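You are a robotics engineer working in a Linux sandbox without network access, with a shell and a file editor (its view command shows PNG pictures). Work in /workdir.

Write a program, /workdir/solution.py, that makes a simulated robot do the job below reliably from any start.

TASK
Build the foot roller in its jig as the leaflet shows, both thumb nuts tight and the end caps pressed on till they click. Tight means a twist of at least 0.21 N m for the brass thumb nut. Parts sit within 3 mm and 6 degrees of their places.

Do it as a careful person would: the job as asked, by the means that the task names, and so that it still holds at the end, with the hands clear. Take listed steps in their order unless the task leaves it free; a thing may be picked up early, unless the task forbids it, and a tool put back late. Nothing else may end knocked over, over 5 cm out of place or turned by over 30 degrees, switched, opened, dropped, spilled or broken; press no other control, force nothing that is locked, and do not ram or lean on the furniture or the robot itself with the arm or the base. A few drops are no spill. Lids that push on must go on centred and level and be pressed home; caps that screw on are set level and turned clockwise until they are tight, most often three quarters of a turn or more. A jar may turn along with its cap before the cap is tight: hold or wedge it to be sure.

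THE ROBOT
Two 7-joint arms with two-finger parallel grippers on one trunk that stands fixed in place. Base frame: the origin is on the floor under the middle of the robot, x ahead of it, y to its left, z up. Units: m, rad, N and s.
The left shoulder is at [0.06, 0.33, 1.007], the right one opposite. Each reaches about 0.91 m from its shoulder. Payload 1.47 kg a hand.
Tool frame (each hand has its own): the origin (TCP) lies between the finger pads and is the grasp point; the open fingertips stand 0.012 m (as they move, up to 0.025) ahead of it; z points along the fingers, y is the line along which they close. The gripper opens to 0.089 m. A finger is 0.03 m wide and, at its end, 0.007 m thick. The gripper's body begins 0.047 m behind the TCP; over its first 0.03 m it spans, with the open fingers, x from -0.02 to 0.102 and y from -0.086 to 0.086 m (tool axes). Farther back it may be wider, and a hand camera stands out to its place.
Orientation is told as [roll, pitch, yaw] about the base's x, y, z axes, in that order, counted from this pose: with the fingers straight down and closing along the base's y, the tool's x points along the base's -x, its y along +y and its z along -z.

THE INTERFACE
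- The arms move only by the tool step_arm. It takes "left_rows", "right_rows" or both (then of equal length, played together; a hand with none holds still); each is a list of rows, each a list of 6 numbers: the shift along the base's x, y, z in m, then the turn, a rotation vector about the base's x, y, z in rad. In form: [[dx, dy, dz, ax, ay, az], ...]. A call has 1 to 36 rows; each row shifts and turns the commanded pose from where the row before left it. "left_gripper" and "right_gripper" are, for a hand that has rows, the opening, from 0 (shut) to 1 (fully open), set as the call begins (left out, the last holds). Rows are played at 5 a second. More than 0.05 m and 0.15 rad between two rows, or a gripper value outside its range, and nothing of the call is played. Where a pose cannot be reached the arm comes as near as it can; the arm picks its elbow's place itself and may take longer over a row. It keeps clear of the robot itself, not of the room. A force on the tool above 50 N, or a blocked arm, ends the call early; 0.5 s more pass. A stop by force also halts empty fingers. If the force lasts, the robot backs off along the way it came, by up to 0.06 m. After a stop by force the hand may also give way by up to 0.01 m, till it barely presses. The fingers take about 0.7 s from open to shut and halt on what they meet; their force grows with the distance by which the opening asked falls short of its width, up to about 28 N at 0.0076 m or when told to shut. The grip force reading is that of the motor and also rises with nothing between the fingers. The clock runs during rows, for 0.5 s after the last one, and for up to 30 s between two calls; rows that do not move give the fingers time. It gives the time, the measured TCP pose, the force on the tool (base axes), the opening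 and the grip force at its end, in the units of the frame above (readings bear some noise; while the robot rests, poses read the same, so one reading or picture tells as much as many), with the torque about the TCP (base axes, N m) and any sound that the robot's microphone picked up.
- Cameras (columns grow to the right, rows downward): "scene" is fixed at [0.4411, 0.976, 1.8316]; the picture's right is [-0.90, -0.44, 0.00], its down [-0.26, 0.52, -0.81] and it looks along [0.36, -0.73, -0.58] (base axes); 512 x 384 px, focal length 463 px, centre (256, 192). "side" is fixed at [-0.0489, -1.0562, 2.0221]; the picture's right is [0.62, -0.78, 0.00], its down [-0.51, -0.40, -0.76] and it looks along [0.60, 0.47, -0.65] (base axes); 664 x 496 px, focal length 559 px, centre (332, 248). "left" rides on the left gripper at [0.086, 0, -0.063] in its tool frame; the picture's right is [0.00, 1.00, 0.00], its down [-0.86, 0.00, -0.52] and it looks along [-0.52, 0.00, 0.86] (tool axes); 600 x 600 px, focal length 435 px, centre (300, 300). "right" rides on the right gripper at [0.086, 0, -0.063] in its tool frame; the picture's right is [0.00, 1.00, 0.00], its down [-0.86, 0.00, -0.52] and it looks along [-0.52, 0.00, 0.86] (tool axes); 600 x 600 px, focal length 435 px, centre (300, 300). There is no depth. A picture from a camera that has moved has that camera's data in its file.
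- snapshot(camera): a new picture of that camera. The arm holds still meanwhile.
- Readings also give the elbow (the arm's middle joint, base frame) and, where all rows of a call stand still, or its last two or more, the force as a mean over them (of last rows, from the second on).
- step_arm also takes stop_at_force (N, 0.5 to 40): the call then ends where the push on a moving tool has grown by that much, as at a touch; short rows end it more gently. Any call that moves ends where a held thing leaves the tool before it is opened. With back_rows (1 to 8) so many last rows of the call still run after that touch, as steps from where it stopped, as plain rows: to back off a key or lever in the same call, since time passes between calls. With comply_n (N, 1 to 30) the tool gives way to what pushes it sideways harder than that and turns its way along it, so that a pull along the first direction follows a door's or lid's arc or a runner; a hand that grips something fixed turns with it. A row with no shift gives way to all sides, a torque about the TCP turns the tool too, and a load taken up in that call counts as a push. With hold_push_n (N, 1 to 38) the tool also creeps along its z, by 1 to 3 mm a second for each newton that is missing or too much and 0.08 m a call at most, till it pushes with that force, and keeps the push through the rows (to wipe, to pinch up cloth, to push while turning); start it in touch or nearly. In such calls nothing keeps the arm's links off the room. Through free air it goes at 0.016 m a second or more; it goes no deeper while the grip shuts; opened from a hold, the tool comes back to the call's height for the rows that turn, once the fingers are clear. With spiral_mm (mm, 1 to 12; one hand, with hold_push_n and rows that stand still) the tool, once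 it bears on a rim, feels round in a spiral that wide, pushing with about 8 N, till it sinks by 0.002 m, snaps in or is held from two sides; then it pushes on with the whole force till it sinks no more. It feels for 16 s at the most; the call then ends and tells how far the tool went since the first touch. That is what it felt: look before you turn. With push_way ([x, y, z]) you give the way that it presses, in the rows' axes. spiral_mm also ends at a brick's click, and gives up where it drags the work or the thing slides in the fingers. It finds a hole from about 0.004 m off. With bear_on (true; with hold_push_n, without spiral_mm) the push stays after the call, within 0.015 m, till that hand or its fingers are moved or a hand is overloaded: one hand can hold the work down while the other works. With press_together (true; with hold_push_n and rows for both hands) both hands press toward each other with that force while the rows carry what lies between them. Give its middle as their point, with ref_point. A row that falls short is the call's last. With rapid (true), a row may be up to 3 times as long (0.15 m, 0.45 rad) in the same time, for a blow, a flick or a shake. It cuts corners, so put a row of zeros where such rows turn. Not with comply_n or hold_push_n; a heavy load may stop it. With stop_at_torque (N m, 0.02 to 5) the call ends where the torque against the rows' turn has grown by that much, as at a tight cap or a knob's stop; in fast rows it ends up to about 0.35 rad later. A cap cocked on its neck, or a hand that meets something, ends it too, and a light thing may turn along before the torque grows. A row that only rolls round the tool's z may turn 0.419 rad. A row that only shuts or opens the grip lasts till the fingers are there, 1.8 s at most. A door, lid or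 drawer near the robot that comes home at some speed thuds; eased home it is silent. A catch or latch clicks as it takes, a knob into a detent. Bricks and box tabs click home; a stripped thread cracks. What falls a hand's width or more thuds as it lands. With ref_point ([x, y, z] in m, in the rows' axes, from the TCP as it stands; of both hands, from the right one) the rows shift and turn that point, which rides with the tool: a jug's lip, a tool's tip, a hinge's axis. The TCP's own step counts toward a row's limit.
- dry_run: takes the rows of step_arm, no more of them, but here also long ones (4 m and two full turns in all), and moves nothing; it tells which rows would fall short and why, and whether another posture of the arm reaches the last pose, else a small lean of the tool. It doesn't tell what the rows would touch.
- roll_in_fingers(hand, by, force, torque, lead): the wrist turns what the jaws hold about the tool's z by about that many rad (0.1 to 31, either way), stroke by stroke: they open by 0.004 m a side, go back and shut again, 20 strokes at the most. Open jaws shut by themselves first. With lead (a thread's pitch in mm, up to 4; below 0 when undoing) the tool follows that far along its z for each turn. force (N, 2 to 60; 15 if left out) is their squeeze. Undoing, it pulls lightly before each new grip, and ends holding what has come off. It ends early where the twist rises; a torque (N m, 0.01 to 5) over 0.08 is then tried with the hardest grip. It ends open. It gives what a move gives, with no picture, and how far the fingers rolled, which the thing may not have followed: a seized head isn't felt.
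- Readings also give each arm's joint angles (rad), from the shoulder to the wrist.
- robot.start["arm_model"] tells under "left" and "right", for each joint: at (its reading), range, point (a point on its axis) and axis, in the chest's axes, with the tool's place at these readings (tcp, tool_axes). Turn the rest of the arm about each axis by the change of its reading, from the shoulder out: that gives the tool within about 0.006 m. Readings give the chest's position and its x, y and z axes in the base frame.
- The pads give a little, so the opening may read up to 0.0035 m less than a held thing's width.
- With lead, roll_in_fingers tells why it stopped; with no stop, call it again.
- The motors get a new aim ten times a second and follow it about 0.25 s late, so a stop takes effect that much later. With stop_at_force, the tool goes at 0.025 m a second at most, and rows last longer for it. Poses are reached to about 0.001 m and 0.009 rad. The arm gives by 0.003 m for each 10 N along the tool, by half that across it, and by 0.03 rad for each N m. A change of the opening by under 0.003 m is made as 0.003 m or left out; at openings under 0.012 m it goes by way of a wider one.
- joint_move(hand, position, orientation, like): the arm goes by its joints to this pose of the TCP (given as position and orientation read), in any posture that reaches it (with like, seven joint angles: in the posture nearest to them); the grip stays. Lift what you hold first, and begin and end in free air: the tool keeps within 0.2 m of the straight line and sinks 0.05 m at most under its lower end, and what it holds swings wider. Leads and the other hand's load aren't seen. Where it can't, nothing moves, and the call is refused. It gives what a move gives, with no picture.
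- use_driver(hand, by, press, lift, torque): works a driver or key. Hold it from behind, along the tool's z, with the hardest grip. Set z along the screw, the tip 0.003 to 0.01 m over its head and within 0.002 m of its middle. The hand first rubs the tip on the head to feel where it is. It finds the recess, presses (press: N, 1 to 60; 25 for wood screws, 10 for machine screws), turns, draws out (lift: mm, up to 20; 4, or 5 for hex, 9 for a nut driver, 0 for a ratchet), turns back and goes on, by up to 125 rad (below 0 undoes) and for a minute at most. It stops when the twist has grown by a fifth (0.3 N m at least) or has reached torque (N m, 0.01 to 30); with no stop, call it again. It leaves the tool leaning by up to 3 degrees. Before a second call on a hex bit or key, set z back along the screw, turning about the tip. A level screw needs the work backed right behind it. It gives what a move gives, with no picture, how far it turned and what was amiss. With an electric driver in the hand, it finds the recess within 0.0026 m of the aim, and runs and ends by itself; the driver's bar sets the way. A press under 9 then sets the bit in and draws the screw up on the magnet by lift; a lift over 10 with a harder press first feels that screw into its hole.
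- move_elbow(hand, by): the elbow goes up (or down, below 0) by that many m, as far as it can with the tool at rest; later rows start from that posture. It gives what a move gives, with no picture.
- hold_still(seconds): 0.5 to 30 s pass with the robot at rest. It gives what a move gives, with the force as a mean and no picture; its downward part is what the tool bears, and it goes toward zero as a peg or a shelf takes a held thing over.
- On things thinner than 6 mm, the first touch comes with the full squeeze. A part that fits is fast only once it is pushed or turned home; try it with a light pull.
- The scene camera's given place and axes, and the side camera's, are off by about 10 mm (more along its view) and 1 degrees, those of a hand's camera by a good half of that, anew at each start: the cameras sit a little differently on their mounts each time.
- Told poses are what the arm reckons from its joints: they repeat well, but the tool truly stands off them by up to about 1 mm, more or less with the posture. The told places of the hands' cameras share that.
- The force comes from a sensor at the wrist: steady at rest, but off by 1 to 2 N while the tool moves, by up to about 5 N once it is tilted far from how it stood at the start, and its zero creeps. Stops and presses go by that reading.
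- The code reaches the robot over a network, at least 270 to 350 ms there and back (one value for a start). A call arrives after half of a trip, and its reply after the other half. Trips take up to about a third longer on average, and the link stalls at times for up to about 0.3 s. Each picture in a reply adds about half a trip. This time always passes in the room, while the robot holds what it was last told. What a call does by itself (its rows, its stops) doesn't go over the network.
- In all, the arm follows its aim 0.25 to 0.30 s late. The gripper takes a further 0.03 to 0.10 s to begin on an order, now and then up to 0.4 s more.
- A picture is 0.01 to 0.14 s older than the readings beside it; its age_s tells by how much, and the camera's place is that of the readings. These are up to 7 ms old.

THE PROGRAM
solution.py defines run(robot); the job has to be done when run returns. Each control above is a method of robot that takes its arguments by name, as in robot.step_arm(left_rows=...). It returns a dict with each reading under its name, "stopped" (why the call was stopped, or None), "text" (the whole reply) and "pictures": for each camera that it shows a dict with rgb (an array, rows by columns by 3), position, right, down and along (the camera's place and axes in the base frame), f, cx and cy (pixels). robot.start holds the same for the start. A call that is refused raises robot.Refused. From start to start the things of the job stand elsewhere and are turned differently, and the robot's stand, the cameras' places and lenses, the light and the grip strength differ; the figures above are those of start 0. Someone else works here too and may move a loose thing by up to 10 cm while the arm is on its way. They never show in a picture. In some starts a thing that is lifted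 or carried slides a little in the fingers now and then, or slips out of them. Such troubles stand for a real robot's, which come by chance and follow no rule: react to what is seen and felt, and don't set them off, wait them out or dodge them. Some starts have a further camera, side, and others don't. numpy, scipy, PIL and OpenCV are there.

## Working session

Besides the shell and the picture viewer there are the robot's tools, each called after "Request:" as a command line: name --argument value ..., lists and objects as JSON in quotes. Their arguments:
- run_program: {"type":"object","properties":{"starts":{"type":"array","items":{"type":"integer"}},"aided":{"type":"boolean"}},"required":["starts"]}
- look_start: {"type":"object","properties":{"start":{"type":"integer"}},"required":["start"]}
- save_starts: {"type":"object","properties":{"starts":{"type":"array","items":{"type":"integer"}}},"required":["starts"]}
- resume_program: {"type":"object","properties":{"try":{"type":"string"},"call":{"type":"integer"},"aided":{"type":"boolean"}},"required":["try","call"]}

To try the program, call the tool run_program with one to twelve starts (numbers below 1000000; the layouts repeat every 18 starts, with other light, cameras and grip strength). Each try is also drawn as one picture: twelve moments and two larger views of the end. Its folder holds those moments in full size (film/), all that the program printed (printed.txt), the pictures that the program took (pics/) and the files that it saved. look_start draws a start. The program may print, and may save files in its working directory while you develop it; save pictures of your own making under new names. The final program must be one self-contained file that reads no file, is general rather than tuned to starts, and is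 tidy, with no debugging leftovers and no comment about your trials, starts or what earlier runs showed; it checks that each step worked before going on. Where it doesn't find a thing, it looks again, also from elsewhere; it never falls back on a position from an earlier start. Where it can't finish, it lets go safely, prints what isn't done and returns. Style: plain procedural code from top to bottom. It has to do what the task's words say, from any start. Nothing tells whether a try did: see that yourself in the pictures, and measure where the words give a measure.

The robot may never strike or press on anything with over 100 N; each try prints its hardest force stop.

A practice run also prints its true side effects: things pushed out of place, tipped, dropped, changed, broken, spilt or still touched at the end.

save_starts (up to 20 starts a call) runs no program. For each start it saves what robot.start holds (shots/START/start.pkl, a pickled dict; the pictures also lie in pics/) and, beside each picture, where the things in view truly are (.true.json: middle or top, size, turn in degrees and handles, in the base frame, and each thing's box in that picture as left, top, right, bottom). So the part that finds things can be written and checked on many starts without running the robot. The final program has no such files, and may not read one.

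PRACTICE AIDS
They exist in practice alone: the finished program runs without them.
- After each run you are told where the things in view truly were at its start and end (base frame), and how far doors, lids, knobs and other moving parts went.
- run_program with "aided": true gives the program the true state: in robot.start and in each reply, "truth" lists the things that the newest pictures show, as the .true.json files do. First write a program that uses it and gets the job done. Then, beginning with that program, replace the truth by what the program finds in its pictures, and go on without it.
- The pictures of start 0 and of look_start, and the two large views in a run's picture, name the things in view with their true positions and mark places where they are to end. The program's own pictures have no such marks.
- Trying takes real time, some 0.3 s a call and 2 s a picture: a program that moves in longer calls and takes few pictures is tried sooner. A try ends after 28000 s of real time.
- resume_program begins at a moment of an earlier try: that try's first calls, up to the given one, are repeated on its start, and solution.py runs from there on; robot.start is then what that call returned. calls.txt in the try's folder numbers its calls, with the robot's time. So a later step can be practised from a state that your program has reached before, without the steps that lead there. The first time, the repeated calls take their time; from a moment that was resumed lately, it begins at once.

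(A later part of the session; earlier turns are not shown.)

```bash
cd /workdir && cat src/f_plan.py src/g_arm.py
```

```text
# ---------------------------------------------------------------- choosing grips

def shoulder(hand):
    return np.array(state["reading"]["chest position"]) + [0.06, 0.33 * SIDE[hand], 0]


def bearing(hand, places):
    """The heading from the shoulder to a place."""
    apart = places - shoulder(hand)
    return np.arctan2(apart[..., 1], apart[..., 0])


def wrist_spin(hand, tools):
    """How far the camera's side of the hand is turned from facing away from the shoulder."""
    spin = np.arctan2(tools[..., 0, 1], -tools[..., 1, 1]) - bearing(hand, tools[..., :3, 3])
    return (spin + np.pi) % (2 * np.pi) - np.pi


def stretch(hand, tools):
    """Distance from shoulder to wrist joint; that joint sits 0.247 m behind the TCP and 0.076 m aside."""
    apart = shoulder(hand) - tools[..., :3, 3] + 0.247 * tools[..., :3, 2]
    along = (apart * tools[..., :3, 2]).sum(-1)
    return np.hypot(along, np.sqrt((apart ** 2).sum(-1) - along ** 2) - 0.076)


def strain(hand, tools):
    """How awkward poses are for an arm; infinite where it cannot take them or lift out of them."""
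    reach = np.maximum(stretch(hand, tools), stretch(hand, pose(0.05 * UP) @ tools))
    spin, down = wrist_spin(hand, tools), -tools[..., 2, 2]
    wrist = tools[..., :3, 3] - 0.247 * tools[..., :3, 2]
    possible = ((reach < LONGEST_STRETCH) & (np.abs(spin) + 0.7 * np.arccos(np.clip(down, -1, 1)) < 2.7) & (wrist[..., 0] > 0.25)
                & (wrist[..., 2] - 0.076 * np.sqrt(np.maximum(1 - down ** 2, 0)) > 0.855))
    for failed in state[hand]["failed"]:
        possible &= ((np.linalg.norm(tools[..., :2, 3] - failed[:2, 3], axis=-1) > 0.1)
                     | (np.linalg.norm(tools[..., :3, :3] - failed[:3, :3], axis=(-2, -1)) > 0.45))
    return np.where(possible, (np.maximum(reach - 0.58, 0) / 0.04) ** 2 + 0.4 * spin ** 2, np.inf)


def height_maps(without=None):
    """How high things stand on the table, widened by a narrow and by a generous margin."""
    heights = np.where(state["tray"], TRAY_Z, TABLE_Z).astype(np.float32)
    loose = [apply(frame, outer_points(kind)) for kind, frame in state["loose"] if frame is not without]
    for points in sorted(jig_solids() + loose, key=lambda points: points[:, 2].max()):
        fill(heights, points, points[:, 2].max())
    heights = np.maximum(heights, TABLE_Z + np.minimum(0.006 * cv2.distanceTransform(state["leaflet"], cv2.DIST_L2, 5), 0.35))
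    return cv2.dilate(heights, disc(4)), cv2.dilate(heights, disc(10))


def hand_points(kind, spare):
    """Points all through the room that the hand takes up as it opens by spare round a part."""
    (low, high), (wide_low, wide_high) = hand_boxes(2 * SIZE[kind][0]), hand_boxes(2 * SIZE[kind][0] + spare)
    half = np.vstack([np.stack(np.meshgrid(*[np.linspace(a, b, int((b - a) / 0.012) + 2) for a, b in zip(*box)]), -1).reshape(-1, 3)
                      for box in zip(np.minimum(low, wide_low), np.maximum(high, wide_high))])
    return np.vstack([half, half * [1, -1, 1]])


def headroom(points, tools, heights):
    """For each pose of the hand, how far these points of it stay above the things on the table."""
    placed = points @ tools[:, :3, :3].transpose(0, 2, 1) + tools[:, None, :3, 3]
    return (placed[..., 2] - heights[cell(placed)]).min(1)


def crowding(kind, tools, heights, spare):
    """A cost for each pose of a hand that opens by spare round a part; infinite where it meets something."""
    touches, is_close = (headroom(hand_points(kind, spare), tools, grid) < 0.0012 for grid in heights)
    return np.where(touches, np.inf, 1.5 * is_close)


def grip(kind, axes, bite, gap=None, along=0.0):
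    """A part's pose in the tool frame when gripped with these tool axes.

    Its axis crosses the pads at bite behind the fingertips, and the fingers end at gap above its foot.
    """
    width = 2 * SIZE[kind][0]
    place = [along, 0, 0] - axes[:, 2] * (fingertip_z(width) - bite)
    if gap is not None:
        pad = corners(*hand_boxes(width))[0]
        place[2] = gap - SIZE[kind][1] - (np.vstack([pad, pad * [1, -1, 1]]) @ axes[2]).min()
    return np.linalg.inv(pose(place, axes))


def grips(kind):
    """All the grips for a kind of part, and a cost for each."""
    if kind == "bar":
        choices = [(grip(kind, turn([roll, 0, 0]) @ lean(heading, tilt), 0.012, 0.0025, along),
                    3 * (tilt - 0.4) ** 2 + 15 * abs(along) + 40 * abs(roll))
                   for heading in (0, np.pi) for tilt in (-0.3, 0, 0.2, 0.4, 0.6, 0.8)
                   for along in (0, 0.046, -0.046) for roll in (0, 0.2, -0.2)]
    else:
        gap, least_bite = (0.01, 0.006) if kind in ROLLERS else (0.0025, 0.004)
        choices = [(grip(kind, lean(0, tilt), bite, gap), 4 * (abs(tilt) - 0.55) ** 2 + 2 * (tilt < 0) + extra)
                   for tilt in (0.4, 0.55, 0.7, 0.85, 0.95, 1.1, 1.22, 1.4, -0.65, -0.85, -1.05)
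                   for bite, extra in ((np.clip(0.015 / abs(np.tan(tilt)), least_bite, 0.02), 0), (least_bite, 2))]
        choices.append((grip(kind, lean(0, np.pi / 2), 0.006), 2))
        if kind in ROLLERS:
            choices.append((grip(kind, turn([np.pi / 2, 0, 0]), 0.008), 2))
        else:
            choices += [(held @ UPSIDE_DOWN, cost) for held, cost in choices]
    return np.array([held for held, _ in choices]), np.array([cost for _, cost in choices])


def alike(kind, frame):
    """The poses in which a part looks and works the same as in this one."""
    if kind == "bar":
        return frame[None]
    x, y, z = frame[:3, 2]
    level = pose(frame[:3, 3], turn(UP * np.arctan2(y, x)) @ turn([0, np.arctan2(np.hypot(x, y), z), 0]))
    return np.array([level @ pose(np.zeros(3), turn(UP * spin) @ turn([flip, 0, 0]))
                     for flip in ((0, np.pi) if kind in ROLLERS else (0,)) for spin in np.arange(24) * np.pi / 12])


def hand_poses(hand, kind, frame, helds, heights, spare):
    """For each grip, the poses of the hand with the part at frame, and their costs."""
    tools = alike(kind, frame)[None] @ np.linalg.inv(helds)[:, None]
    costs = strain(hand, tools)
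    for row_tools, row_costs in zip(tools, costs):
        possible = np.isfinite(row_costs)
        row_costs[possible] += crowding(kind, row_tools[possible], heights, spare)
    return tools, costs


def best_pose(hand, kind, frame, held, heights, spare, near=None):
    """The best pose of the hand with the part at frame, turned little from near if given; None without one."""
    (tools,), (costs,) = hand_poses(hand, kind, frame, held[None], heights, spare)
    if near is not None:
        costs += 20 * np.linalg.norm(tools[:, :3, :3] - near[:3, :3], axis=(1, 2))
    return tools[costs.argmin()] if np.isfinite(costs.min()) else None


def resting(kind, place, axes):
    """The pose of a part that rests with these axes on the table, a tray or the jig's plate."""
    ground = TRAY_Z if state["tray"][cell(place)] else TABLE_Z
    return pose(np.r_[place[:2], ground - (outer_points(kind) @ axes[2]).min()], axes)


def resting_places(kind, heights):
    """Poses in which a part can be laid down on the free table in front of the jig."""
    headings = [turn(UP * angle) for angle in np.arange(6 if kind in ROLLERS else 12) * np.pi / 6]
    places = []
    for axes in headings if kind == "bar" else [np.eye(3)] + [heading @ turn([0, np.pi / 2, 0]) for heading in headings]:
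        frames = [resting(kind, state["jig"][:2, 3] + offset, axes) for offset in RESTING_OFFSETS]
        outlines = [cell(apply(frame, outer_points(kind))) for frame in frames]
        places += [frame for frame, at in zip(frames, outlines)
                   if state["table"][at].all() and heights[1][at].max() < TABLE_Z + 0.001][:2]
    return places


def plan_move(kind, frame, goal):
    """The hand and grip to take a part with, and where to lay it down if it takes two grips to the goal."""
    helds, ease = grips(kind)
    heights = height_maps(frame)

    def costs_at(place, spare):
        return np.array([hand_poses(hand, kind, place, helds, heights, spare)[1].min(1) for hand in SIDE])

    start, end = costs_at(frame, PICK_SPARE) + ease, costs_at(goal, PLACE_SPARE)
    askew, camera_below, from_below = np.abs(helds[:, 1, 2]) > 0.1, helds[:, 0, 2] < -0.35, helds[:, 2, 2] > -0.1
    end[:, askew | camera_below | from_below] = np.inf
    options = [(start + end, None)]
    if (start + end).min() > 8 and start.min() < np.inf:
        for place in resting_places(kind, heights):
            between = costs_at(place, PICK_SPARE)
            onward = (between + ease + end).min() + 4
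            options.append((start + between + onward, place))
            if kind in ("nut", "cap") and onward < np.inf:
                above = shifted(place, 0.012 * UP)
                options.append((start + costs_at(above, PLACE_SPARE) + onward + 5, above))
    costs, place = min(options, key=lambda option: option[0].min())
    hand, choice = np.unravel_index(costs.argmin(), costs.shape)
    return (list(SIDE)[hand], helds[choice], place) if np.isfinite(costs.min()) else None


# ---------------------------------------------------------------- moving the arms

def read(hand, name):
    return np.array(state["reading"][f"{hand}_{name}"])


def tool(hand):
    """The hand's measured pose, in agreement with the told place of its camera."""
    axes = Rotation.from_euler("xyz", read(hand, "orientation")).as_matrix() @ TOOL_DOWN
    return pose(read(hand, "position") + state[hand]["offset"], axes)


def aim(hand):
    """The hand's commanded pose."""
    return state[hand]["aim"]


def note(hand, reply, target):
    """Keeps the readings of a move and where the hand is aimed now. Returns whether the move ended early."""
    state["reading"].update(reply)
    state["clicks"] += "heard: snap" in reply["text"]
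    state[hand]["aim"] = tool(hand) if reply["stopped"] or "out of reach" in reply["text"] else target
    return bool(reply["stopped"])


def take_picture(hand):
    picture = state["robot"].snapshot(camera=hand)["pictures"][hand]
    correction = picture["position"] - apply(tool(hand), CAMERA_AT)
    state[hand].update(offset=state[hand]["offset"] + correction, aim=shifted(aim(hand), correction))
    return picture


def look(hand):
    return make_view(hand, take_picture(hand), read(hand, "width"))


def rows_along(path):
    return [[*(end[:3, 3] - start[:3, 3]).tolist(), *rotation_between(start, end).tolist()] for start, end in zip(path, path[1:])]


def follow(hand, path, **options):
    """Moves through poses that lie close together. Returns whether it was stopped."""
    for first in range(0, len(path), 36):
        part = path[first:first + 36]
        if note(hand, state["robot"].step_arm(**{f"{hand}_rows": rows_along([aim(hand)] + part)}, **options), part[-1]):
            return True
    return False


def line(start, end, stride=0.025):
    """Poses that lead from one to another in even steps."""
    shift, rotation = end[:3, 3] - start[:3, 3], rotation_between(start, end)
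    count = int(max(np.linalg.norm(shift) / stride, np.linalg.norm(rotation) / 0.12)) + 1
    return [pose(start[:3, 3] + share * shift, turn(share * rotation) @ start[:3, :3]) for share in np.arange(1, count + 1) / count]


def lines(start, stations, stride=0.025):
    return [frame for one, other in zip([start] + stations, stations) for frame in line(one, other, stride)]


def glide(hand, *stations):
    """Moves in straight lines through some poses and comes to rest. Returns whether it got to the last."""
    follow(hand, lines(aim(hand), [*stations, stations[-1]]))
    return is_at(hand, stations[-1])


def lower(hand, z, stride, force):
    """Goes straight down to a height or till it meets something."""
    start = aim(hand)
    if follow(hand, line(start, at_height(start, z), stride), stop_at_force=force):
        state[hand]["aim"] = at_height(start, tool(hand)[2, 3])


def set_opening(hand, width):
    follow(hand, [aim(hand)], **{f"{hand}_gripper": width / FULL_OPENING})


def holds(hand, kind):
    return abs(read(hand, "width") - 2 * SIZE[kind][0]) < 0.004


def is_at(hand, target, within=0.005):
    return (np.linalg.norm(tool(hand)[:3, 3] - target[:3, 3]) < within
            and np.linalg.norm(rotation_between(tool(hand), target)) < 10 * within)


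def raised(frame, z):
    """A pose of the hand, lifted if need be so that its lowest point is at that height."""
    half = corners(*hand_boxes(0.04)).reshape(-1, 3)
    return shifted(frame, UP * max(z - apply(frame, np.vstack([half, half * [1, -1, 1]]))[:, 2].min(), 0))


def within_reach(hand, frame):
    """A pose, drawn toward the shoulder if it is too far out."""
    inward = unit((shoulder(hand) - frame[:3, 3]) * [1, 1, 0])
    for _ in range(100):
        if stretch(hand, frame) <= LONGEST_STRETCH:
            break
        frame = shifted(frame, 0.003 * inward)
    return frame


def go_upright(hand, target):
    """Moves up or down, as straight as the reach allows."""
    if not is_at(hand, target):
        follow(hand, [within_reach(hand, frame) for frame in line(aim(hand), target) + [target]])


def move_by_joints(hand, target):
    """Swings the arm to a pose, into its easiest posture there. Returns whether it got there."""
    side = SIDE[hand]
    posture = [float(-side * bearing(hand, target[:3, 3])), 0.3, 0, 1.3, 0, 0.8, float(side * wrist_spin(hand, target))]
    try:
        note(hand, state["robot"].joint_move(
            hand=hand, position=(target[:3, 3] - state[hand]["offset"]).tolist(),
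            orientation=Rotation.from_matrix(target[:3, :3] @ TOOL_DOWN).as_euler("xyz").tolist(), like=posture), target)
    except state["robot"].Refused:
        return False
    return is_at(hand, target)


def is_in_reach(hand, stations):
    """Whether the arm, from its present posture, can follow straight lines through these poses."""
    rows = rows_along([aim(hand)] + stations)
    return len(rows) <= 36 and "every row is in reach" in state["robot"].dry_run(**{f"{hand}_rows": rows})["text"]


def fly(hand, target):
    """Takes a hand over all that is on the table to a pose. Returns whether it got there."""
    go_upright(hand, raised(aim(hand), CLEAR_Z))
    above = within_reach(hand, raised(target, CLEAR_Z))
    high_up = pose([0.6, 0.33 * SIDE[hand], 1.15], lean(0, 0.9))
    if (move_by_joints(hand, above) or is_in_reach(hand, [above]) and glide(hand, above)
            or move_by_joints(hand, high_up) and move_by_joints(hand, above)):
        go_upright(hand, target)
    arrived = is_at(hand, within_reach(hand, target))
    if not arrived:
        state[hand]["failed"].append(target)
    return arrived


def park(hand):
    """Takes a hand out to its side, unless it is there and clear of the table."""
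    x, y, z = tool(hand)[:3, 3]
    if x > 0.46 or SIDE[hand] * y < 0.48 or z < 1.05:
        fly(hand, pose([0.42, 0.56 * SIDE[hand], 1.1], lean(0, CAMERA_PITCH)))


def travel(hand, target):
    """Like fly, with the other hand out of the way."""
    park("left" if hand == "right" else "right")
    return fly(hand, target)


def carry(hand, kind, target, onward):
    """Takes the held part to a pose, no higher than the things on the way demand. Returns success.

    Where the arm could not follow that way and go on through the onward poses, it goes by its joints.
    """
    start = aim(hand)
    route = np.array([start] + line(start, at_height(target, start[2, 3]), 0.02))
    points = np.vstack([hand_points(kind, 0), apply(state["held"], outer_points(kind))])
    levels = maximum_filter1d(start[2, 3] + 0.012 - headroom(points, route, height_maps()[1]), 3)
    levels[-1] = max(levels[-1], target[2, 3])
    levels = np.minimum(np.maximum.accumulate(levels), np.maximum.accumulate(levels[::-1])[::-1])
    stations = [within_reach(hand, frame) for frame in [*map(at_height, route, levels), target]]
    if route[:, 2, 2].max() < -0.6 and is_in_reach(hand, stations[:-2:2] + stations[-2:] + onward):
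        glide(hand, *stations)
    return holds(hand, kind) and (is_at(hand, stations[-1]) or travel(hand, target)) and holds(hand, kind)
```

```bash
cd /workdir && cat src/h_job.py
```

```text
# ---------------------------------------------------------------- looking round

def survey_pictures(hand, shift):
    set_opening(hand, FULL_OPENING)
    pictures = []
    for y in SURVEY_Y[hand]:
        travel(hand, pose(np.add([0.57, y, 1.08], shift), lean(0, CAMERA_PITCH)))
        pictures.append(take_picture(hand))
    return pictures


def first_survey():
    """Calibrates both hand cameras, finds the jig and its rods, and maps what lies on the table."""
    views = []
    for shift in SURVEY_SHIFTS:
        qualities = []
        for hand in SURVEY_Y:
            pictures = survey_pictures(hand, shift)
            mount, table, quality = calibrate(pictures)
            if quality > state[hand]["quality"]:
                state[hand].update(mount=mount, lookup=material_lookup(table), quality=quality)
            views += [(hand, picture) for picture in pictures]
            qualities.append(state[hand]["quality"])
        jigs = [jig for hand, picture in views if (jig := find_jig(make_view(hand, picture, FULL_OPENING))) is not None]
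        if jigs and min(qualities) > 0.5 and find_rods(jigs[-1]):
            break
    else:
        raise RuntimeError("the jig was not found")
    fill(state["tray"], jig_solids()[0], 1)
    views = [make_view(hand, picture, FULL_OPENING) for hand, picture in views]
    for view in views:
        extend_maps(view)
    for view in views:
        update_loose_parts(view)


def find_rods(rough_jig):
    """Measures the bare frame from close by. Returns whether its rods were seen."""
    hand = "right"
    for back in (0.09, 0.12):
        state["jig"] = rough_jig
        travel(hand, pose(rough_jig[:3, 3] + [-back, 0, VIEW_Z], lean(0, CAMERA_PITCH)))
        if measure_rods(look(hand), range(4), 0.015):
            return True
    return False


def search(kind, wanted):
    """Looks over the table from more places till that many loose parts of a kind are known."""
    for shift in SURVEY_SHIFTS:
        for hand in SURVEY_Y:
            if len(loose_parts(kind)) < wanted:
                for picture in survey_pictures(hand, shift):
                    update_loose_parts(make_view(hand, picture, FULL_OPENING))
    return len(loose_parts(kind)) >= wanted


def loose_parts(kind, near=np.eye(4)):
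    """The poses of the loose parts of a kind, the nearest to a place first."""
    return sorted((frame for other, frame in state["loose"] if other == kind),
                  key=lambda frame: np.linalg.norm(frame[:2, 3] - near[:2, 3]))


def forget(frame):
    state["loose"] = [entry for entry in state["loose"] if entry[1] is not frame]


def level_spread(kind, frame):
    """How a part that rests on something may differ from a guess."""
    return np.array([0.003, 0.003, 1e-5, 1e-5, 1e-5, 0.03 if kind == "bar" else 1e-5 + 0.1 * np.hypot(*frame[:2, 2])])


def fit_roller(kind, rough, views):
    """The pose of a roller that may stand, lean or lie, and how well it fits two views."""
    radius, half_height = SIZE[kind]
    place = np.r_[rough[:2, 3], TRAY_Z + half_height - 0.003]
    postures = [np.eye(3)] + [turn(UP * k * np.pi / 6) @ turn([0, np.pi / 2, 0]) for k in range(6)]
    fits = [measure(kind, pose(place, axes), views, np.repeat([0.004, 0.15], 3)) for axes in postures]
    frame, score = max(fits, key=lambda fit: fit[1] + 0.06 * abs(fit[0][2, 2]))
    axis = frame[:3, 2]
    if axis[2] > np.cos(0.14):
        flat_axis, height = UP, half_height
    elif abs(axis[2]) < 0.14:
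        flat_axis, height = unit(axis * [1, 1, 0]), radius
    else:
        return frame, score
    z = min(TABLE_Z + height, TRAY_Z + height, key=lambda level: abs(level - frame[2, 3]))
    flat = pose(np.r_[frame[:2, 3], z if abs(z - frame[2, 3]) < 0.0045 else frame[2, 3]],
                Rotation.align_vectors([flat_axis], [axis])[0].as_matrix() @ frame[:3, :3])
    return measure(kind, flat, views, level_spread(kind, flat), reach=0.004)[0], score


def fit_resting(kind, rough, views, axes):
    """The pose of a part that rests with about these axes, as the mean over two views, and how well it fits."""
    guess = resting(kind, rough[:3, 3], axes)
    (one, score), (other, other_score) = (measure(kind, guess, [view], level_spread(kind, guess)) for view in views)
    return pose((one[:3, 3] + other[:3, 3]) / 2, turn(rotation_between(one, other) / 2) @ one[:3, :3]), (score + other_score) / 2


def fit_loose_part(kind, rough, views):
    """The pose of a loose part, and how well it fits two views."""
    if kind in ROLLERS:
        return fit_roller(kind, rough, views)
    if kind == "bar":
        postures = [turn(UP * angle) @ rough[:3, :3] for angle in (0, np.pi)]
    else:
        postures = [np.eye(3)] + [turn(UP * k * np.pi / 6) @ turn([0, tilt, 0]) for tilt in LYING_TILTS[kind] for k in range(12)]
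    return max((fit_resting(kind, rough, views, axes) for axes in postures), key=lambda fit: fit[1] + 0.08 * (fit[0][2, 2] > 0.9))


def examine(kind, rough, goal, back):
    """Looks at a loose part from two sides, at a small one from closer by. Returns its pose, or None."""
    plan = plan_move(kind, rough, goal)
    hand = plan[0] if plan else "left" if rough[1, 3] > 0 else "right"
    heading = bearing(hand, rough[:3, 3])
    z, aside = (CLOSE_VIEW_Z, 0.06) if kind in LYING_TILTS else (VIEW_Z, 0.1)
    views = []
    for side in (1, -1):
        place = np.r_[rough[:2, 3], z] + turn(UP * heading) @ [-back, side * aside, 0]
        viewpoint = pose(np.maximum(place, [0.4, -1, 0]), lean(heading, CAMERA_PITCH))
        room = headroom(hand_points("cap", 0.07), viewpoint[None], height_maps()[1])[0]
        travel(hand, shifted(viewpoint, UP * max(0.02 - room, 0)))
        views.append(look(hand))
        update_loose_parts(views[-1])
    nearest = loose_parts(kind, rough)[:1]
    if not nearest or np.linalg.norm(nearest[0][:2, 3] - rough[:2, 3]) > 0.04:
        return None
    forget(nearest[0])
    frame, score = fit_loose_part(kind, nearest[0], views)
    if score < 0.4:
        return None
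    state["loose"].append((kind, frame))
    return frame


def is_in_place(hand, kind, rod, z):
    """Looks from the front whether the near half of a part's top shows at its seat."""
    radius, half_height = SIZE[kind]
    middle = seat(kind, rod, z)[:3, 3]
    top = middle + np.vstack([ring(share * radius, rise * half_height)[11:26] for share, rise in ((0.6, 1), (0.75, 1), (0.9, 0.7))])
    for back in (0.17, 0.21):
        travel(hand, pose(np.r_[middle[:2], VIEW_Z] - [back, 0, 0], lean(0, 0.8)))
        view = look(hand)
        if sample(made_of(view["material"], *MADE_OF[kind]).astype(float), project(view["camera"], view["focal"], top)).mean() > 0.6:
            return True
    return False


# ---------------------------------------------------------------- picking and placing

def pick_up(hand, kind, frame, held):
    """Grips a loose part and measures its pose in the tool frame. Returns False with an empty hand."""
    opening = 2 * SIZE[kind][0] + PICK_SPARE
    target = best_pose(hand, kind, frame, held, height_maps(frame), PICK_SPARE)
    set_opening(hand, opening)
    if not travel(hand, shifted(target, 0.05 * UP)):
        return False
    seen, score = measure(kind, frame, [look(hand)], level_spread(kind, frame))
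    if score < 0.4 or np.linalg.norm(seen[:3, 3] - frame[:3, 3]) > 0.006:
        return False
    target = seen @ np.linalg.inv(frame) @ target
    if glide(hand, shifted(target, 0.048 * UP)):
        lower(hand, target[2, 3], 0.004, 5)
    if is_at(hand, target, 0.003):
        set_opening(hand, 0)
        if holds(hand, kind):
            view = look(hand)
            gripped, score = measure(kind, at_height(tool(hand) @ held, seen[2, 3]), [view], level_spread(kind, seen), reach=0.006)
            if score > 0.3:
                forget(frame)
                state["held"] = np.linalg.inv(tool(hand)) @ gripped
                return True
        set_opening(hand, opening)
    state[hand]["failed"].append(target)
    return False


def let_go(hand):
    """Lowers what the hand holds till it touches, and opens the fingers."""
    lower(hand, TABLE_Z, 0.002, 3)
    set_opening(hand, read(hand, "width") + PLACE_SPARE)


def lay_down(hand, kind, place):
    """Sets the held part down gently, at that place or another free one."""
    heights = height_maps()
    places = [place] + resting_places(kind, heights)
    for frame in places + [shifted(frame, 0.012 * UP) for frame in places]:
        target = best_pose(hand, kind, frame, state["held"], heights, PLACE_SPARE)
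        if target is not None and carry(hand, kind, shifted(target, 0.02 * UP), [target]):
            let_go(hand)
            state["loose"].append((kind, tool(hand) @ state["held"]))
        if not holds(hand, kind):
            return
    raise RuntimeError(f"there is no place to lay the {NAMES[kind]} down")


def inspect(hand, kind, target):
    """Measures the rods and the held part from beside the place where it goes. Returns success."""
    ahead = unit(np.cross(UP, target[:3, 1]))
    if kind == "bar":
        beside = raised(target, max(TIP_Z) + 0.05)
        camera = beside @ pose(CAMERA_AT, CAMERA_AXES)
        centre = camera[:3, 3] + camera[:3, 2] * (max(TIP_Z) - camera[2, 3]) / camera[2, 2]
        beside = shifted(beside, ahead * ((state["jig"][:3, 3] - centre) @ ahead - 0.02) - [0.065, 0, 0])
    else:
        beside = shifted(raised(target, max(TIP_Z) + 0.03), -0.08 * ahead)
    if not carry(hand, kind, beside, [at_height(target, beside[2, 3]), target]):
        return False
    view = look(hand)
    if view["camera"][2, 2] < -0.6:
        measure_rods(view, bare_rods(), 0.004)
    expected, axes = tool(hand) @ state["held"], tool(hand)[:3, :3]
    _, score_if_still = measure(kind, expected, [view], np.full(6, 1e-6), axes, 0.0025)
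    slid, score = measure(kind, expected, [view], np.array([0.003, 1e-5, 0.003, 1e-5, 0.05, 1e-5]), axes)
    if score > max(score_if_still + 0.15, 0.45) and np.linalg.norm(slid[:3, 3] - expected[:3, 3]) < SIZE[kind][0]:
        state["held"] = np.linalg.inv(tool(hand)) @ slid
        return True
    return score_if_still > 0.35


def bare_rods():
    covered = [rod for kind, rod, _ in state["built"] if kind in ("nut", "cap")]
    return [rod for rod in range(4) if rod not in covered]


def feel_down(hand, kind, target, offsets):
    """Lowers the held part along its rod, trying again a little aside where it catches.

    Returns whether the part went down there, in the fingers or out of them.
    """
    over_tip = shifted(target, UP * (max(TIP_Z) + 0.01 - (RELEASE_Z[kind] - SIZE[kind][1])))
    deepest = target[2, 3] - (0.003 if kind in ROLLERS else 0.008)
    if not (glide(hand, at_height(target, aim(hand)[2, 3]), over_tip) or travel(hand, over_tip)):
        return False
    for offset in offsets:
        if any(offset):
            free = aim(hand)[2, 3] + 0.003
            glide(hand, at_height(aim(hand), free), at_height(shifted(target, offset), free))
        if holds(hand, kind):
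            lower(hand, deepest, 0.002 if kind in ROLLERS else 0.0015, 7 if kind == "bar" else 4)
        z = tool(hand)[2, 3]
        if not holds(hand, kind) or z < target[2, 3] + 0.0025 and is_at(hand, at_height(target, z)):
            return True
    glide(hand, at_height(aim(hand), over_tip[2, 3]))
    return False


def put_on(hand, kind, rod, z):
    """Puts the held part on its rod and lets go. Returns whether it did."""
    heights = height_maps()
    target = best_pose(hand, kind, seat(kind, rod, RELEASE_Z[kind]), state["held"], heights, PLACE_SPARE)
    for offsets in (SEARCH_OFFSETS[:7], SEARCH_OFFSETS):
        if target is None or not inspect(hand, kind, target):
            return False
        target = best_pose(hand, kind, seat(kind, rod, RELEASE_Z[kind]), state["held"], heights, PLACE_SPARE, target)
        if target is not None and feel_down(hand, kind, target, offsets):
            break
    else:
        return False
    if kind in ROLLERS and holds(hand, kind):
        deeper = np.array(line(aim(hand), shifted(target, UP * (z - RELEASE_Z[kind])), 0.002))
        free = np.cumprod(np.isfinite(crowding(kind, deeper, heights, PLACE_SPARE))).sum()
        if free > 2:
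            lower(hand, deeper[free - 2, 2, 3], 0.004, 4)
    set_opening(hand, 2 * SIZE[kind][0] + PLACE_SPARE)
    return True


def bring(kind, rod, z, attempt):
    """One go at getting a part of a kind onto a rod. Returns the hand that put it there, or None."""
    goal = seat(kind, rod, RELEASE_Z[kind])
    choices = loose_parts(kind, goal)
    frame = examine(kind, choices[attempt // 3 % len(choices)], goal, (0.09, 0.12, 0.06)[attempt % 3])
    plan = None if frame is None else plan_move(kind, frame, goal)
    if plan is None:
        return None
    hand, held, resting_place = plan
    if not pick_up(hand, kind, frame, held):
        return None
    if resting_place is None and put_on(hand, kind, rod, z):
        return hand
    if holds(hand, kind):
        lay_down(hand, kind, frame if resting_place is None else resting_place)
    return None


# ---------------------------------------------------------------- nuts and caps

def working_pose(hand, point, contact, swing):
    """The easiest leaning pose with a point of the hand (tool frame) at a place, free to swing about it."""
    options = [pose(point, lean(bearing(hand, point) + aside, tilt)) @ pose(-np.array(contact))
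               for tilt in (0.55, 0.66, 0.8) for aside in (0, 0.2, -0.2)]
    costs = [max(strain(hand, swung(option, point, angle)) for angle in (-swing, swing)) + 20 * (1 + option[2, 2]) for option in options]
    if not np.isfinite(min(costs)):
        raise RuntimeError("a rod is out of reach")
    return options[np.argmin(costs)]


def swing_to(hand, middle, axis, angle, **options):
    """Swings the hand about a nut to an angle from the middle of its stroke. Returns whether it was stopped."""
    start = rotation_between(middle, aim(hand))[2]
    angles = np.linspace(start, angle, int(abs(angle - start) / 0.145) + 2)[1:]
    return follow(hand, [swung(middle, axis, between) for between in angles], **options)


def torque_about(hand, axis):
    return (read(hand, "wrist_torque") + np.cross(tool(hand)[:3, 3] - axis, read(hand, "force")))[2]


def resting_torque(hand, axis):
    torques = []
    for _ in range(6):
        follow(hand, [aim(hand)])
        torques.append(torque_about(hand, axis))
    return np.mean(torques)


def final_twist(hand, axis):
    """Turns the nut on in small steps. Returns the greatest torque that it bore.

    The sensor's zero drifts as the hand turns, so it is read with open fingers before and after.
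    """
    zero = resting_torque(hand, axis)
    set_opening(hand, 0)
    torques = [zero] * 3
    while len(torques) < 45 and np.mean(torques[-3:]) < zero + WANTED_TORQUE:
        follow(hand, [swung(aim(hand), axis, -0.025)])
        torques.append(torque_about(hand, axis))
    set_opening(hand, NUT_OPENING)
    zeros = np.linspace(zero, resting_torque(hand, axis), len(torques))
    return np.convolve(torques - zeros, np.full(3, 1 / 3), "valid").max()


def tighten(hand, rod):
    """Turns a nut clockwise, stroke by stroke, till it is tight. Returns False if it is not on its rod."""
    axis = seat("nut", rod, BAR_TOP_Z + 0.002)[:3, 3]
    middle = working_pose(hand, axis, [-0.0147, 0, fingertip_z(2 * SIZE["nut"][0])], STROKE)
    end = swung(middle, axis, -STROKE)
    if travel(hand, shifted(end, 0.03 * UP)):
        lower(hand, end[2, 3], 0.003, 5)
    if not is_at(hand, end, 0.003):
        return False
    turned, drifts, resists = 0, [], False
    for _ in range(40):
        zero_at_end = read(hand, "wrist_torque")[2]
        swing_to(hand, middle, axis, STROKE)
        if not resists:
            drifts.append(zero_at_end - read(hand, "wrist_torque")[2])
        elif final_twist(hand, axis) > LEAST_TORQUE:
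            break
        else:
            turned += STROKE - rotation_between(middle, tool(hand))[2]
            swing_to(hand, middle, axis, STROKE)
        set_opening(hand, 0)
        if not holds(hand, "nut"):
            set_opening(hand, NUT_OPENING)
            return False
        stopped = swing_to(hand, middle, axis, -STROKE, stop_at_torque=0.15 + float(np.clip(np.mean(drifts), 0, 0.15)))
        turned += STROKE - rotation_between(middle, tool(hand))[2]
        loaded = torque_about(hand, axis)
        set_opening(hand, NUT_OPENING)
        resists = stopped or loaded - torque_about(hand, axis) > 0.12
    else:
        raise RuntimeError("a thumb nut does not get tight")
    if turned < 25:
        raise RuntimeError("a thumb nut jams before it reaches the bar")
    return True


def press_cap(hand, rod):
    """Presses a cap straight down with the shut fingertips till it clicks. Returns False if it is not on its rod."""
    top = seat("cap", rod, RELEASE_Z["cap"] + SIZE["cap"][1])[:3, 3]
    target = working_pose(hand, top, [-0.0135, 0, fingertip_z(0)], 0)
    go_upright(hand, raised(aim(hand), CLEAR_Z))
    set_opening(hand, 0)
    for _ in range(3):
        if not travel(hand, shifted(target, 0.01 * UP)):
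            raise RuntimeError("an end cap is out of reach")
        unloaded, force = read(hand, "force"), np.zeros(3)
        lower(hand, target[2, 3] - 0.01, 0.0015, 3)
        if abs(tool(hand)[2, 3] - target[2, 3]) > 0.0045:
            return False
        for _ in range(35):
            if state["clicks"] or force[2] > 41:
                break
            follow(hand, [shifted(aim(hand), np.r_[0.0001 * force[:2], -0.0018])])
            force = read(hand, "force") - unloaded
        glide(hand, at_height(aim(hand), target[2, 3]), shifted(target, 0.01 * UP))
        if state["clicks"]:
            return True
    raise RuntimeError("an end cap does not click")


# ---------------------------------------------------------------- the job

def still_needed(kind):
    return KIT[kind] - sum(other == kind for other, _, _ in state["built"])


def build_in(kind, rod, z):
    """Gets a part onto its rod, fixes it there if it is a nut or a cap, and makes sure of it."""
    for hand in SIDE:
        state[hand]["failed"] = []
    for attempt in range(12):
        if not search(kind, still_needed(kind)) and not loose_parts(kind):
            raise RuntimeError(f"no loose {NAMES[kind]} is found")
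        state["clicks"] = 0
        hand = bring(kind, rod, z, attempt)
        if hand is None:
            continue
        if kind == "nut":
            is_done = tighten(hand, rod)
        elif kind == "cap":
            is_done = press_cap(hand, rod)
        else:
            is_done = is_in_place(hand, kind, rod, z)
        if is_done:
            state["built"].append((kind, rod, z))
            return
        if not search(kind, still_needed(kind)):
            raise RuntimeError(f"the {NAMES[kind]} does not sit in its place")
    raise RuntimeError(f"the {NAMES[kind]} cannot be put on")


def build():
    first_survey()
    for level, layer in enumerate(LAYERS):
        for rod, kind in enumerate(layer):
            build_in(kind, rod, BASE_Z + (2 * level + 1) * SIZE[kind][1])
        state["to do"].pop(0)
    for kind, rod in (("bar", 0), ("nut", 0), ("nut", 3), ("cap", 1), ("cap", 2)):
        build_in(kind, rod, RELEASE_Z[kind])
        state["to do"].pop(0)


def run(robot):
    state.clear()
    state.update({"robot": robot, "reading": dict(robot.start), "clicks": 0, "loose": [], "built": []})
    state.update({name: np.zeros(MAP_SHAPE, np.uint8) for name in ("table", "tray", "leaflet")})
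    state.update({hand: {"offset": np.zeros(3), "failed": [], "quality": -1} for hand in SIDE})
    for hand in SIDE:
        state[hand]["aim"] = tool(hand)
    state["to do"] = ["first layer of rollers", "second layer of rollers", "third layer of rollers", "side bar",
                      "left thumb nut", "right thumb nut", "left end cap", "right end cap"]
    try:
        build()
        print("The foot roller is built.")
    except (RuntimeError, robot.Refused) as trouble:
        print(f"Stopped because {trouble}. Not done: {', '.join(state['to do'])}.")
    for hand in SIDE:
        if any(holds(hand, kind) for kind in KIT) and read(hand, "gripper_force") > 10:
            let_go(hand)
    for hand in SIDE:
        park(hand)
```

```bash
cd /workdir && cat src/z_dev.py tmp/rec.py tmp/dev.py tmp/build.sh tmp/skim.sh tmp/x_drop.py tmp/mk_ex.py tmp/t6.py
```

```text
# ================================================================ dev logging
import time as _time, pickle as _pickle, traceback as _tb
np.set_printoptions(precision=4, suppress=True, linewidth=250)
_LOG = open("log.txt", "w", buffering=1)
_D = {"depth": 0, "truth": None, "npic": 0, "rec": []}
def _f(x):
    if isinstance(x, np.ndarray) and x.shape == (4, 4):
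        return "P(%.4f %.4f %.4f|z %.2f %.2f %.2f|x %.2f %.2f %.2f)" % (*x[:3, 3], *x[:3, 2], *x[:3, 0])
    if isinstance(x, dict): return "{v%s}" % x.get("n", "")
    if isinstance(x, (list, tuple)): return "(" + ",".join(_f(y) for y in x[:4]) + ")"
    if isinstance(x, np.ndarray): return str(x) if x.size < 8 else "arr"
    if isinstance(x, float): return "%.4g" % x
    return str(x)
def _log(*a): print("%6.1f" % state["reading"]["time_s"], "  " * _D["depth"] + " ".join(map(str, a)), file=_LOG)
def _wrap(name, enter=True):
    f = globals()[name]
    def g(*a, **k):
        if enter: _log(">", name, *map(_f, a))
        _D["depth"] += 1; t = _time.process_time()
        try: r = f(*a, **k)
        finally: _D["depth"] -= 1
        _log("<", name, *([] if enter else map(_f, a[:2])), "=", _f(r), *([_f(state["jig"]), "%.4f" % np.arctan2(state["jig"][1, 0], state["jig"][0, 0])] if name == "measure_rods" else []), *([] if enter else ["cpu %.1f" % (_time.process_time() - t)]))
        return r
    globals()[name] = g
for _n in "first_survey examine is_in_place pick_up lay_down inspect feel_down put_on bring build_in tighten final_twist press_cap".split(): _wrap(_n)
for _n in "measure_rods plan_move fit_loose_part fly carry".split(): _wrap(_n, False)
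_cal0 = calibrate
def calibrate(p):
    r = _cal0(p); _log("calibrate", (r[0][:3, 3] - CAMERA_AT) * 1000, r[1], r[2]); return r
_m0 = measure
def measure(kind, guess, views, spread, axes=np.eye(3), reach=0.009):
    r = _m0(kind, guess, views, spread, axes, reach)
    d = (r[0][:3, 3] - guess[:3, 3]) @ axes * 1000
    if len(views) == 1: _log("measure", kind, "v%s" % views[0]["n"], "d", d.round(2), "rot", (rotation_between(guess, r[0]) @ axes).round(3), "score %.2f" % r[1], _f(r[0]))
    _D["rec"].append(("measure", kind, guess, [v["n"] for v in views], spread, axes, reach, r)); return r
_mr0 = measure_rods
def measure_rods(view, rods, within):
    j = state["jig"]; r = _mr0(view, rods, within); _D["rec"].append(("rods", view["n"], list(rods), within, j, state["jig"], r)); return r
_tp0 = take_picture
def take_picture(hand):
    p = _tp0(hand); p["n"] = _D["npic"]; _D["npic"] += 1
    cv2.imwrite("p%03d.png" % p["n"], p["rgb"])
    _D["rec"].append(("pic", p["n"], hand, dict(p, rgb=None), float(read(hand, "width")), tool(hand), state.get("jig"), list(state["built"]), list(state["loose"]), _D["truth"]))
    if _D["truth"] and 0.01 < read(hand, "width") and read(hand, "gripper_force") > 10:
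        t = min(_D["truth"], key=lambda t: np.linalg.norm(t["centre"] - tool(hand)[:3, 3]))
        _log("TRUE", t["name"], t["centre"], "tilt", t["tilt"], "in tool", apply(np.linalg.inv(tool(hand)), np.array(t["centre"])))
    return p
class _Robot:
    def __init__(s, r): s.r = r
    def __getattr__(s, n):
        f = getattr(s.r, n)
        if n in ("start", "Refused"): return f
        def g(**a):
            try: r = f(**a)
            except Exception as e:
                _log("!! REFUSED", n, e); raise
            if n == "snapshot": _D["truth"] = r.get("truth")
            if n == "dry_run" and "every row" not in r["text"]: _log("!! dry_run", r["text"][:300].replace("\n", " / "))
            _D["call"] = (n, a); _D["ncall"] = _D.get("ncall", 0) + 1
            return r
        return g
_s0 = search
def search(kind, wanted):
    n = len(loose_parts(kind)); r = _s0(kind, wanted)
    if n < wanted: _log("< search", kind, wanted, "=", r, [_f(f)[:22] for f in loose_parts(kind)], "TRUE", [(t["name"][:4], t["centre"], t["tilt"]) for t in _D["truth"] or [] if kind in t["name"]])
    return r
_mv0 = make_view
def make_view(hand, picture, opening):
    return dict(_mv0(hand, picture, opening), n=picture["n"])
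_n0 = note
def note(h, reply, target):
    r = _n0(h, reply, target); name, a = _D["call"]; s = state["reading"]
    KN = ('mean force', 'position', 'orientation', 'force', 'wrist_torque', 'width', 'gripper_force', 'joint angles', 'elbow')
    extra = [l for l in s['text'].split('\n') if not l.startswith(tuple(x + '_' + b + ':' for x in ('left', 'right') for b in KN) + ('chest', 'head pan', 'time_s', 'left joints', 'right joints', 'stopped'))]
    _log(". #%d %s" % (_D["ncall"], h[0]), name[:5], len(a.get(h + "_rows", [])), "g%.4f" % (a[h + "_gripper"] * .089) if h + "_gripper" in a else "", "%.4f %.4f %.4f" % tuple(tool(h)[:3, 3]), "e(%.1f %.1f %.1f)" % tuple(1000 * (tool(h) - target)[:3, 3]), "F", s[h + "_force"], "Tz", s[h + "_wrist_torque"][2], "w", s[h + "_width"], s[h + "_gripper_force"],
         *([np.round(s[h + "_joint angles"], 1)] if name == "joint_move" or len(a.get(h + "_rows", [])) > 14 else []), "STOP " + reply["stopped"].split(";")[0][8:].replace("the force on the tool changed by as much as was asked", "force") if r else "", *["|| " + e for e in extra if e])
    return r
_run0 = run
def run(robot):
    try: _run0(_Robot(robot))
    except Exception: print(_tb.format_exc()[-900:])
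    print("t=%.0f pics=%d" % (state["reading"]["time_s"], _D["npic"]))
    _pickle.dump((_D["rec"], {k: v for k, v in state.items() if k in ("left", "right", "table", "tray", "leaflet")}), open("rec.pkl", "wb"))
from dev import *
import glob
def load_rec(run):
    R,st=pickle.load(open(f'/workdir/runs/{run}/rec.pkl','rb')); state.update(st)
    P={r[1]:r for r in R if r[0]=='pic'}
    return R,P,run
def shot(D,n):
    r=D[1][n]; p=dict(r[3])
    p['rgb']=cv2.imdecode(p['rgb'],1) if p.get('rgb') is not None else cv2.imread(f'/workdir/runs/{D[2]}/p{n:03d}.png')
    return dict(pic=p,view=make_view(r[2],p,r[4]),hand=r[2],tool=r[5],jig=r[6],built=r[7],loose=r[8],width=r[4],truth=r[9])
def runs(*pre): return [p.split('/')[-2] for q in pre for p in sorted(glob.glob(f'/workdir/runs/{q}_*/rec.pkl'))]
COL=np.array([(0,160,0),(255,255,255),(0,0,0),(255,200,120),(120,60,0),(0,255,200),(255,255,0),(90,90,255)],np.uint8)
def crop(s,kind,frames,size=160,mat=True,half=None):
    v=s['view']; c=project(v['camera'],v['focal'],frames[0][:3,3]); h=half or int(2.2*max(SIZE[kind][0],.11 if kind=='bar' else 0)*435/np.linalg.norm(v['camera'][:3,3]-frames[0][:3,3]))//(2 if kind=='bar' else 1)
    k=size/(2*h); M=np.array([[k,0,-k*(c[0]-h)],[0,k,-k*(c[1]-h)]]); out=[]
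    for im in [s['pic']['rgb']]+([COL[v['material']]] if mat else []):
        o=cv2.warpAffine(im,M,(size,size))
        for F,col in zip(frames,[(255,0,0),(0,0,255),(255,0,255)]):
            px=project(v['camera'],v['focal'],apply(F,outer_points(kind)))@M[:,:2].T+M[:,2]
            if im is not s['pic']['rgb'] or not mat: cv2.polylines(o,[(cv2.convexHull(px.astype(np.float32))*16).astype(np.int32)],True,col,1,cv2.LINE_AA,4)
        out.append(o)
    return np.vstack(out)
def sheet(ims,n,name='a'):
    ims=ims+[np.zeros_like(ims[0])]*(-len(ims)%n)
    cv2.imwrite(f'/workdir/tmp/{name}.png',np.vstack([np.hstack(ims[i:i+n]) for i in range(0,len(ims),n)])[...,::-1])
def true_near(s,kind,p):
    T=[t for t in s['truth'] or [] if {'nut':'nut','cap':'cap','bar':'bar'}.get(kind,kind) in t['name']]
    t=min(T,key=lambda t:np.linalg.norm(t['centre']-p),default=None)
    return t if t is not None and np.linalg.norm(t['centre']-p)<.03 else None
import sys,time,glob; sys.path.insert(0,'/workdir/tmp')
from data import *
exec(''.join(open(f).read() for f in sorted(glob.glob('/workdir/src/[a-f]_*.py'))))
np.set_printoptions(precision=3,suppress=True,linewidth=200)
cal=pickle.load(open('/workdir/tmp/cal.pkl','rb'))
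def kind_of(n): return next((k for k in SIZE if k in n),None) if 'board' not in n else None
def setup(i):
    S,T=load(i)
    for h in SIDE: state[h]=dict(mount=cal[i,h][0],lookup=material_lookup(cal[i,h][1]),failed=[])
    state.update(tray=np.zeros(MAP_SHAPE,np.uint8),built=[],loose=[],reading={'chest position':[0,0,1.0067]})
    state['table']=np.zeros(MAP_SHAPE,np.uint8); state['leaflet']=np.zeros(MAP_SHAPE,np.uint8)
    for s in S: s['view']=make_view(s['hand'],s['pic'],s['width'])
    return S,T
def draw(s,kind,P,txt='',N=200):
    v=s['view']; c=P[:3,3]; u=project(v['camera'],435,c); r=(SIZE[kind][0]*1.9 if kind!='bar' else .12)*435/np.linalg.norm(v['camera'][:3,3]-c)
    k=2*r/N; im=cv2.warpAffine(s['pic']['rgb'],np.array([[k,0,u[0]-r],[0,k,u[1]-r]]),(N,N),flags=cv2.WARP_INVERSE_MAP|cv2.INTER_CUBIC)
    for f in (outline_points,hole_points):
        for q in (project(v['camera'],435,apply(P,f(kind,P,v)[0]))-u+r)/k: cv2.circle(im,(int(round(q[0])),int(round(q[1]))),0,(255,0,0),-1)
    cv2.putText(im,txt,(2,12),0,.45,(255,0,255),1); return im
def true_of(s):
    return min([t for t in s['truth'] if t['name']==s['tag'][1]] or [None],key=lambda t:t and np.linalg.norm(np.subtract(t['centre'],s['tag'][2])))
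#!/bin/bash
cd /workdir; cat src/[a-h]_*.py > solution.py; [ "$1" = dev ] && cat src/z_dev.py >> solution.py; python -m py_compile solution.py && rm -rf __pycache__ && wc -l solution.py
#!/bin/bash
# skim.sh run from to : log without plain moves
sed -n "${2:-1},${3:-\$}p" /workdir/runs/$1/log.txt | grep -v "^.\{7\} *\. #.*e(.*Tz [-0-9.]* w [0-9.]* [0-9.]* *\(\[.*\] *\)\?$" | grep -v "< fly .*= True\|> examine\|< examine = P\|> put_on\|> inspect\|> pick_up\|< build_in\|> feel_down" | sed 's/|x [-0-9. ]*)/)/g; s/cpu [0-9.]*//; s/  */ /g' | cut -c1-${4:-170}

# ---- experiment: drop small parts and pick them up again
_fl0 = fit_loose_part
def _true(kind, p):
    T = [t for t in _D["truth"] or [] if kind in t["name"] and np.linalg.norm(t["centre"][:2] - p[:2]) < .015]
    return T[0] if T else None
def fit_loose_part(kind, rough, views):
    F, s = _fl0(kind, rough, views); t = _true(kind, F[:3, 3])
    tilt = np.degrees(np.arccos(np.clip(F[2, 2], -1, 1)))
    _log("FIT", kind, [v["n"] for v in views], "fit %.0f %.2f" % (tilt, s), "true", t and (t["tilt"], ((F[:3, 3] - t["centre"]) * 1e3).round(0)))
    if t and t["tilt"] > 170 and tilt < 10: F, s = fit_resting(kind, rough, views, UPSIDE_DOWN[:3, :3])
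    return F, s
def build():
    first_survey()
    rng = np.random.default_rng(int(state["jig"][0, 3] * 1e6) % 9999)
    for kind in ("nut", "cap"):
        goal = seat(kind, 0, RELEASE_Z[kind]); last = goal; drops = 0
        for attempt in range(11):
            if state["reading"]["time_s"] > (330 if kind == "nut" else 620): break
            if not search(kind, 2) and not loose_parts(kind): break
            choices = loose_parts(kind, last)
            if attempt == 0 and kind == "cap":
                tr = [t["centre"] for t in state["robot"].start["truth"] if "cap" in t["name"]]
                if tr: choices = loose_parts(kind, pose(tr[0]))
            frame = examine(kind, choices[0], goal, (0.09, 0.12, 0.06)[attempt % 3])
            plan = None if frame is None else plan_move(kind, frame, goal)
            if plan is None: continue
            hand, held, place = plan
            if not pick_up(hand, kind, frame, held): continue
            if place is not None:
                lay_down(hand, kind, place); last = place; continue
            target = best_pose(hand, kind, goal, state["held"], height_maps(), PLACE_SPARE)
            if target is not None and frame[2, 2] < .9: _log("RECOVERED?", kind, inspect(hand, kind, target))
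            if not holds(hand, kind): continue
            spot = np.r_[state["jig"][:2, 3] + [-0.125, rng.uniform(-.1, .1)], 0.78]
            g = np.arcsin(state["held"][0, 2]); tip = (0.7, 1.2, 1.5, 1.9)[rng.integers(4)]
            T = pose(spot, lean(bearing(hand, spot) + SIDE[hand] * -0.9, max(g - tip * .8, -.75)) @ turn([0, 0, 0]))
            T = pose(spot, turn(unit(np.cross(UP, T[:3, 1])) * rng.uniform(-.45, .45)) @ T[:3, :3])
            T = shifted(T, UP * max(0.008 - headroom(hand_points(kind, .02), T[None], height_maps()[1])[0], 0))
            if not travel(hand, T):
                lay_down(hand, kind, frame); continue
            _log("DROP", kind, _f(tool(hand) @ state["held"]))
            set_opening(hand, .05); last = pose(spot); state["loose"].append((kind, resting(kind, spot, np.eye(3))))
            state[hand]["failed"] = []
from rec import *
X=[]
for run in runs(*sys.argv[1:]):
    D=load_rec(run); seen=set()
    for r in D[0]:
        if r[0]=='measure' and len(r[3])==2 and tuple(r[3]) not in seen:
            seen.add(tuple(r[3])); tr=D[1][r[3][1]][9]
            t=true_near(dict(truth=tr),r[1],r[2][:3,3])
            X.append((run,r[1],r[2],r[3],t))
pickle.dump(X,open('ex.pkl','wb')); print(len(X))
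import collections
print(collections.Counter((x[1],None if x[4] is None else x[4]['tilt']) for x in X))
from rec import *
src=open('../src/h_job.py').read(); exec(src[src.index('def level_spread'):src.index('def examine')])
X=pickle.load(open('ex.pkl','rb')); cur=None; good={}
for run,kind,G,ns,t in X:
    if t is None or (len(sys.argv)>1 and kind not in sys.argv[1:]): continue
    if run!=cur: D=load_rec(run); cur=run
    S=[shot(D,n) for n in ns]; F,sc=fit_loose_part(kind,G,[s['view'] for s in S])
    tilt=np.degrees(np.arccos(np.clip(F[2,2],-1,1))); tt=t['tilt']
    if kind in ROLLERS: tilt,tt=min(tilt,180-tilt),min(tt,180-tt)
    e=(F[:3,3]-t['centre'])*1e3
    if abs(tilt-tt)>2 or np.abs(e).max()>3.5: print(run[4:],kind,ns,'true',t['centre'],tt,'fit %.0f'%tilt,e.round(1),'%.2f'%sc)
    else: good.setdefault((kind,tt),[]).append(sc)
for k,v in good.items(): print(k,len(v),'min %.2f med %.2f'%(min(v),np.median(v)))
```

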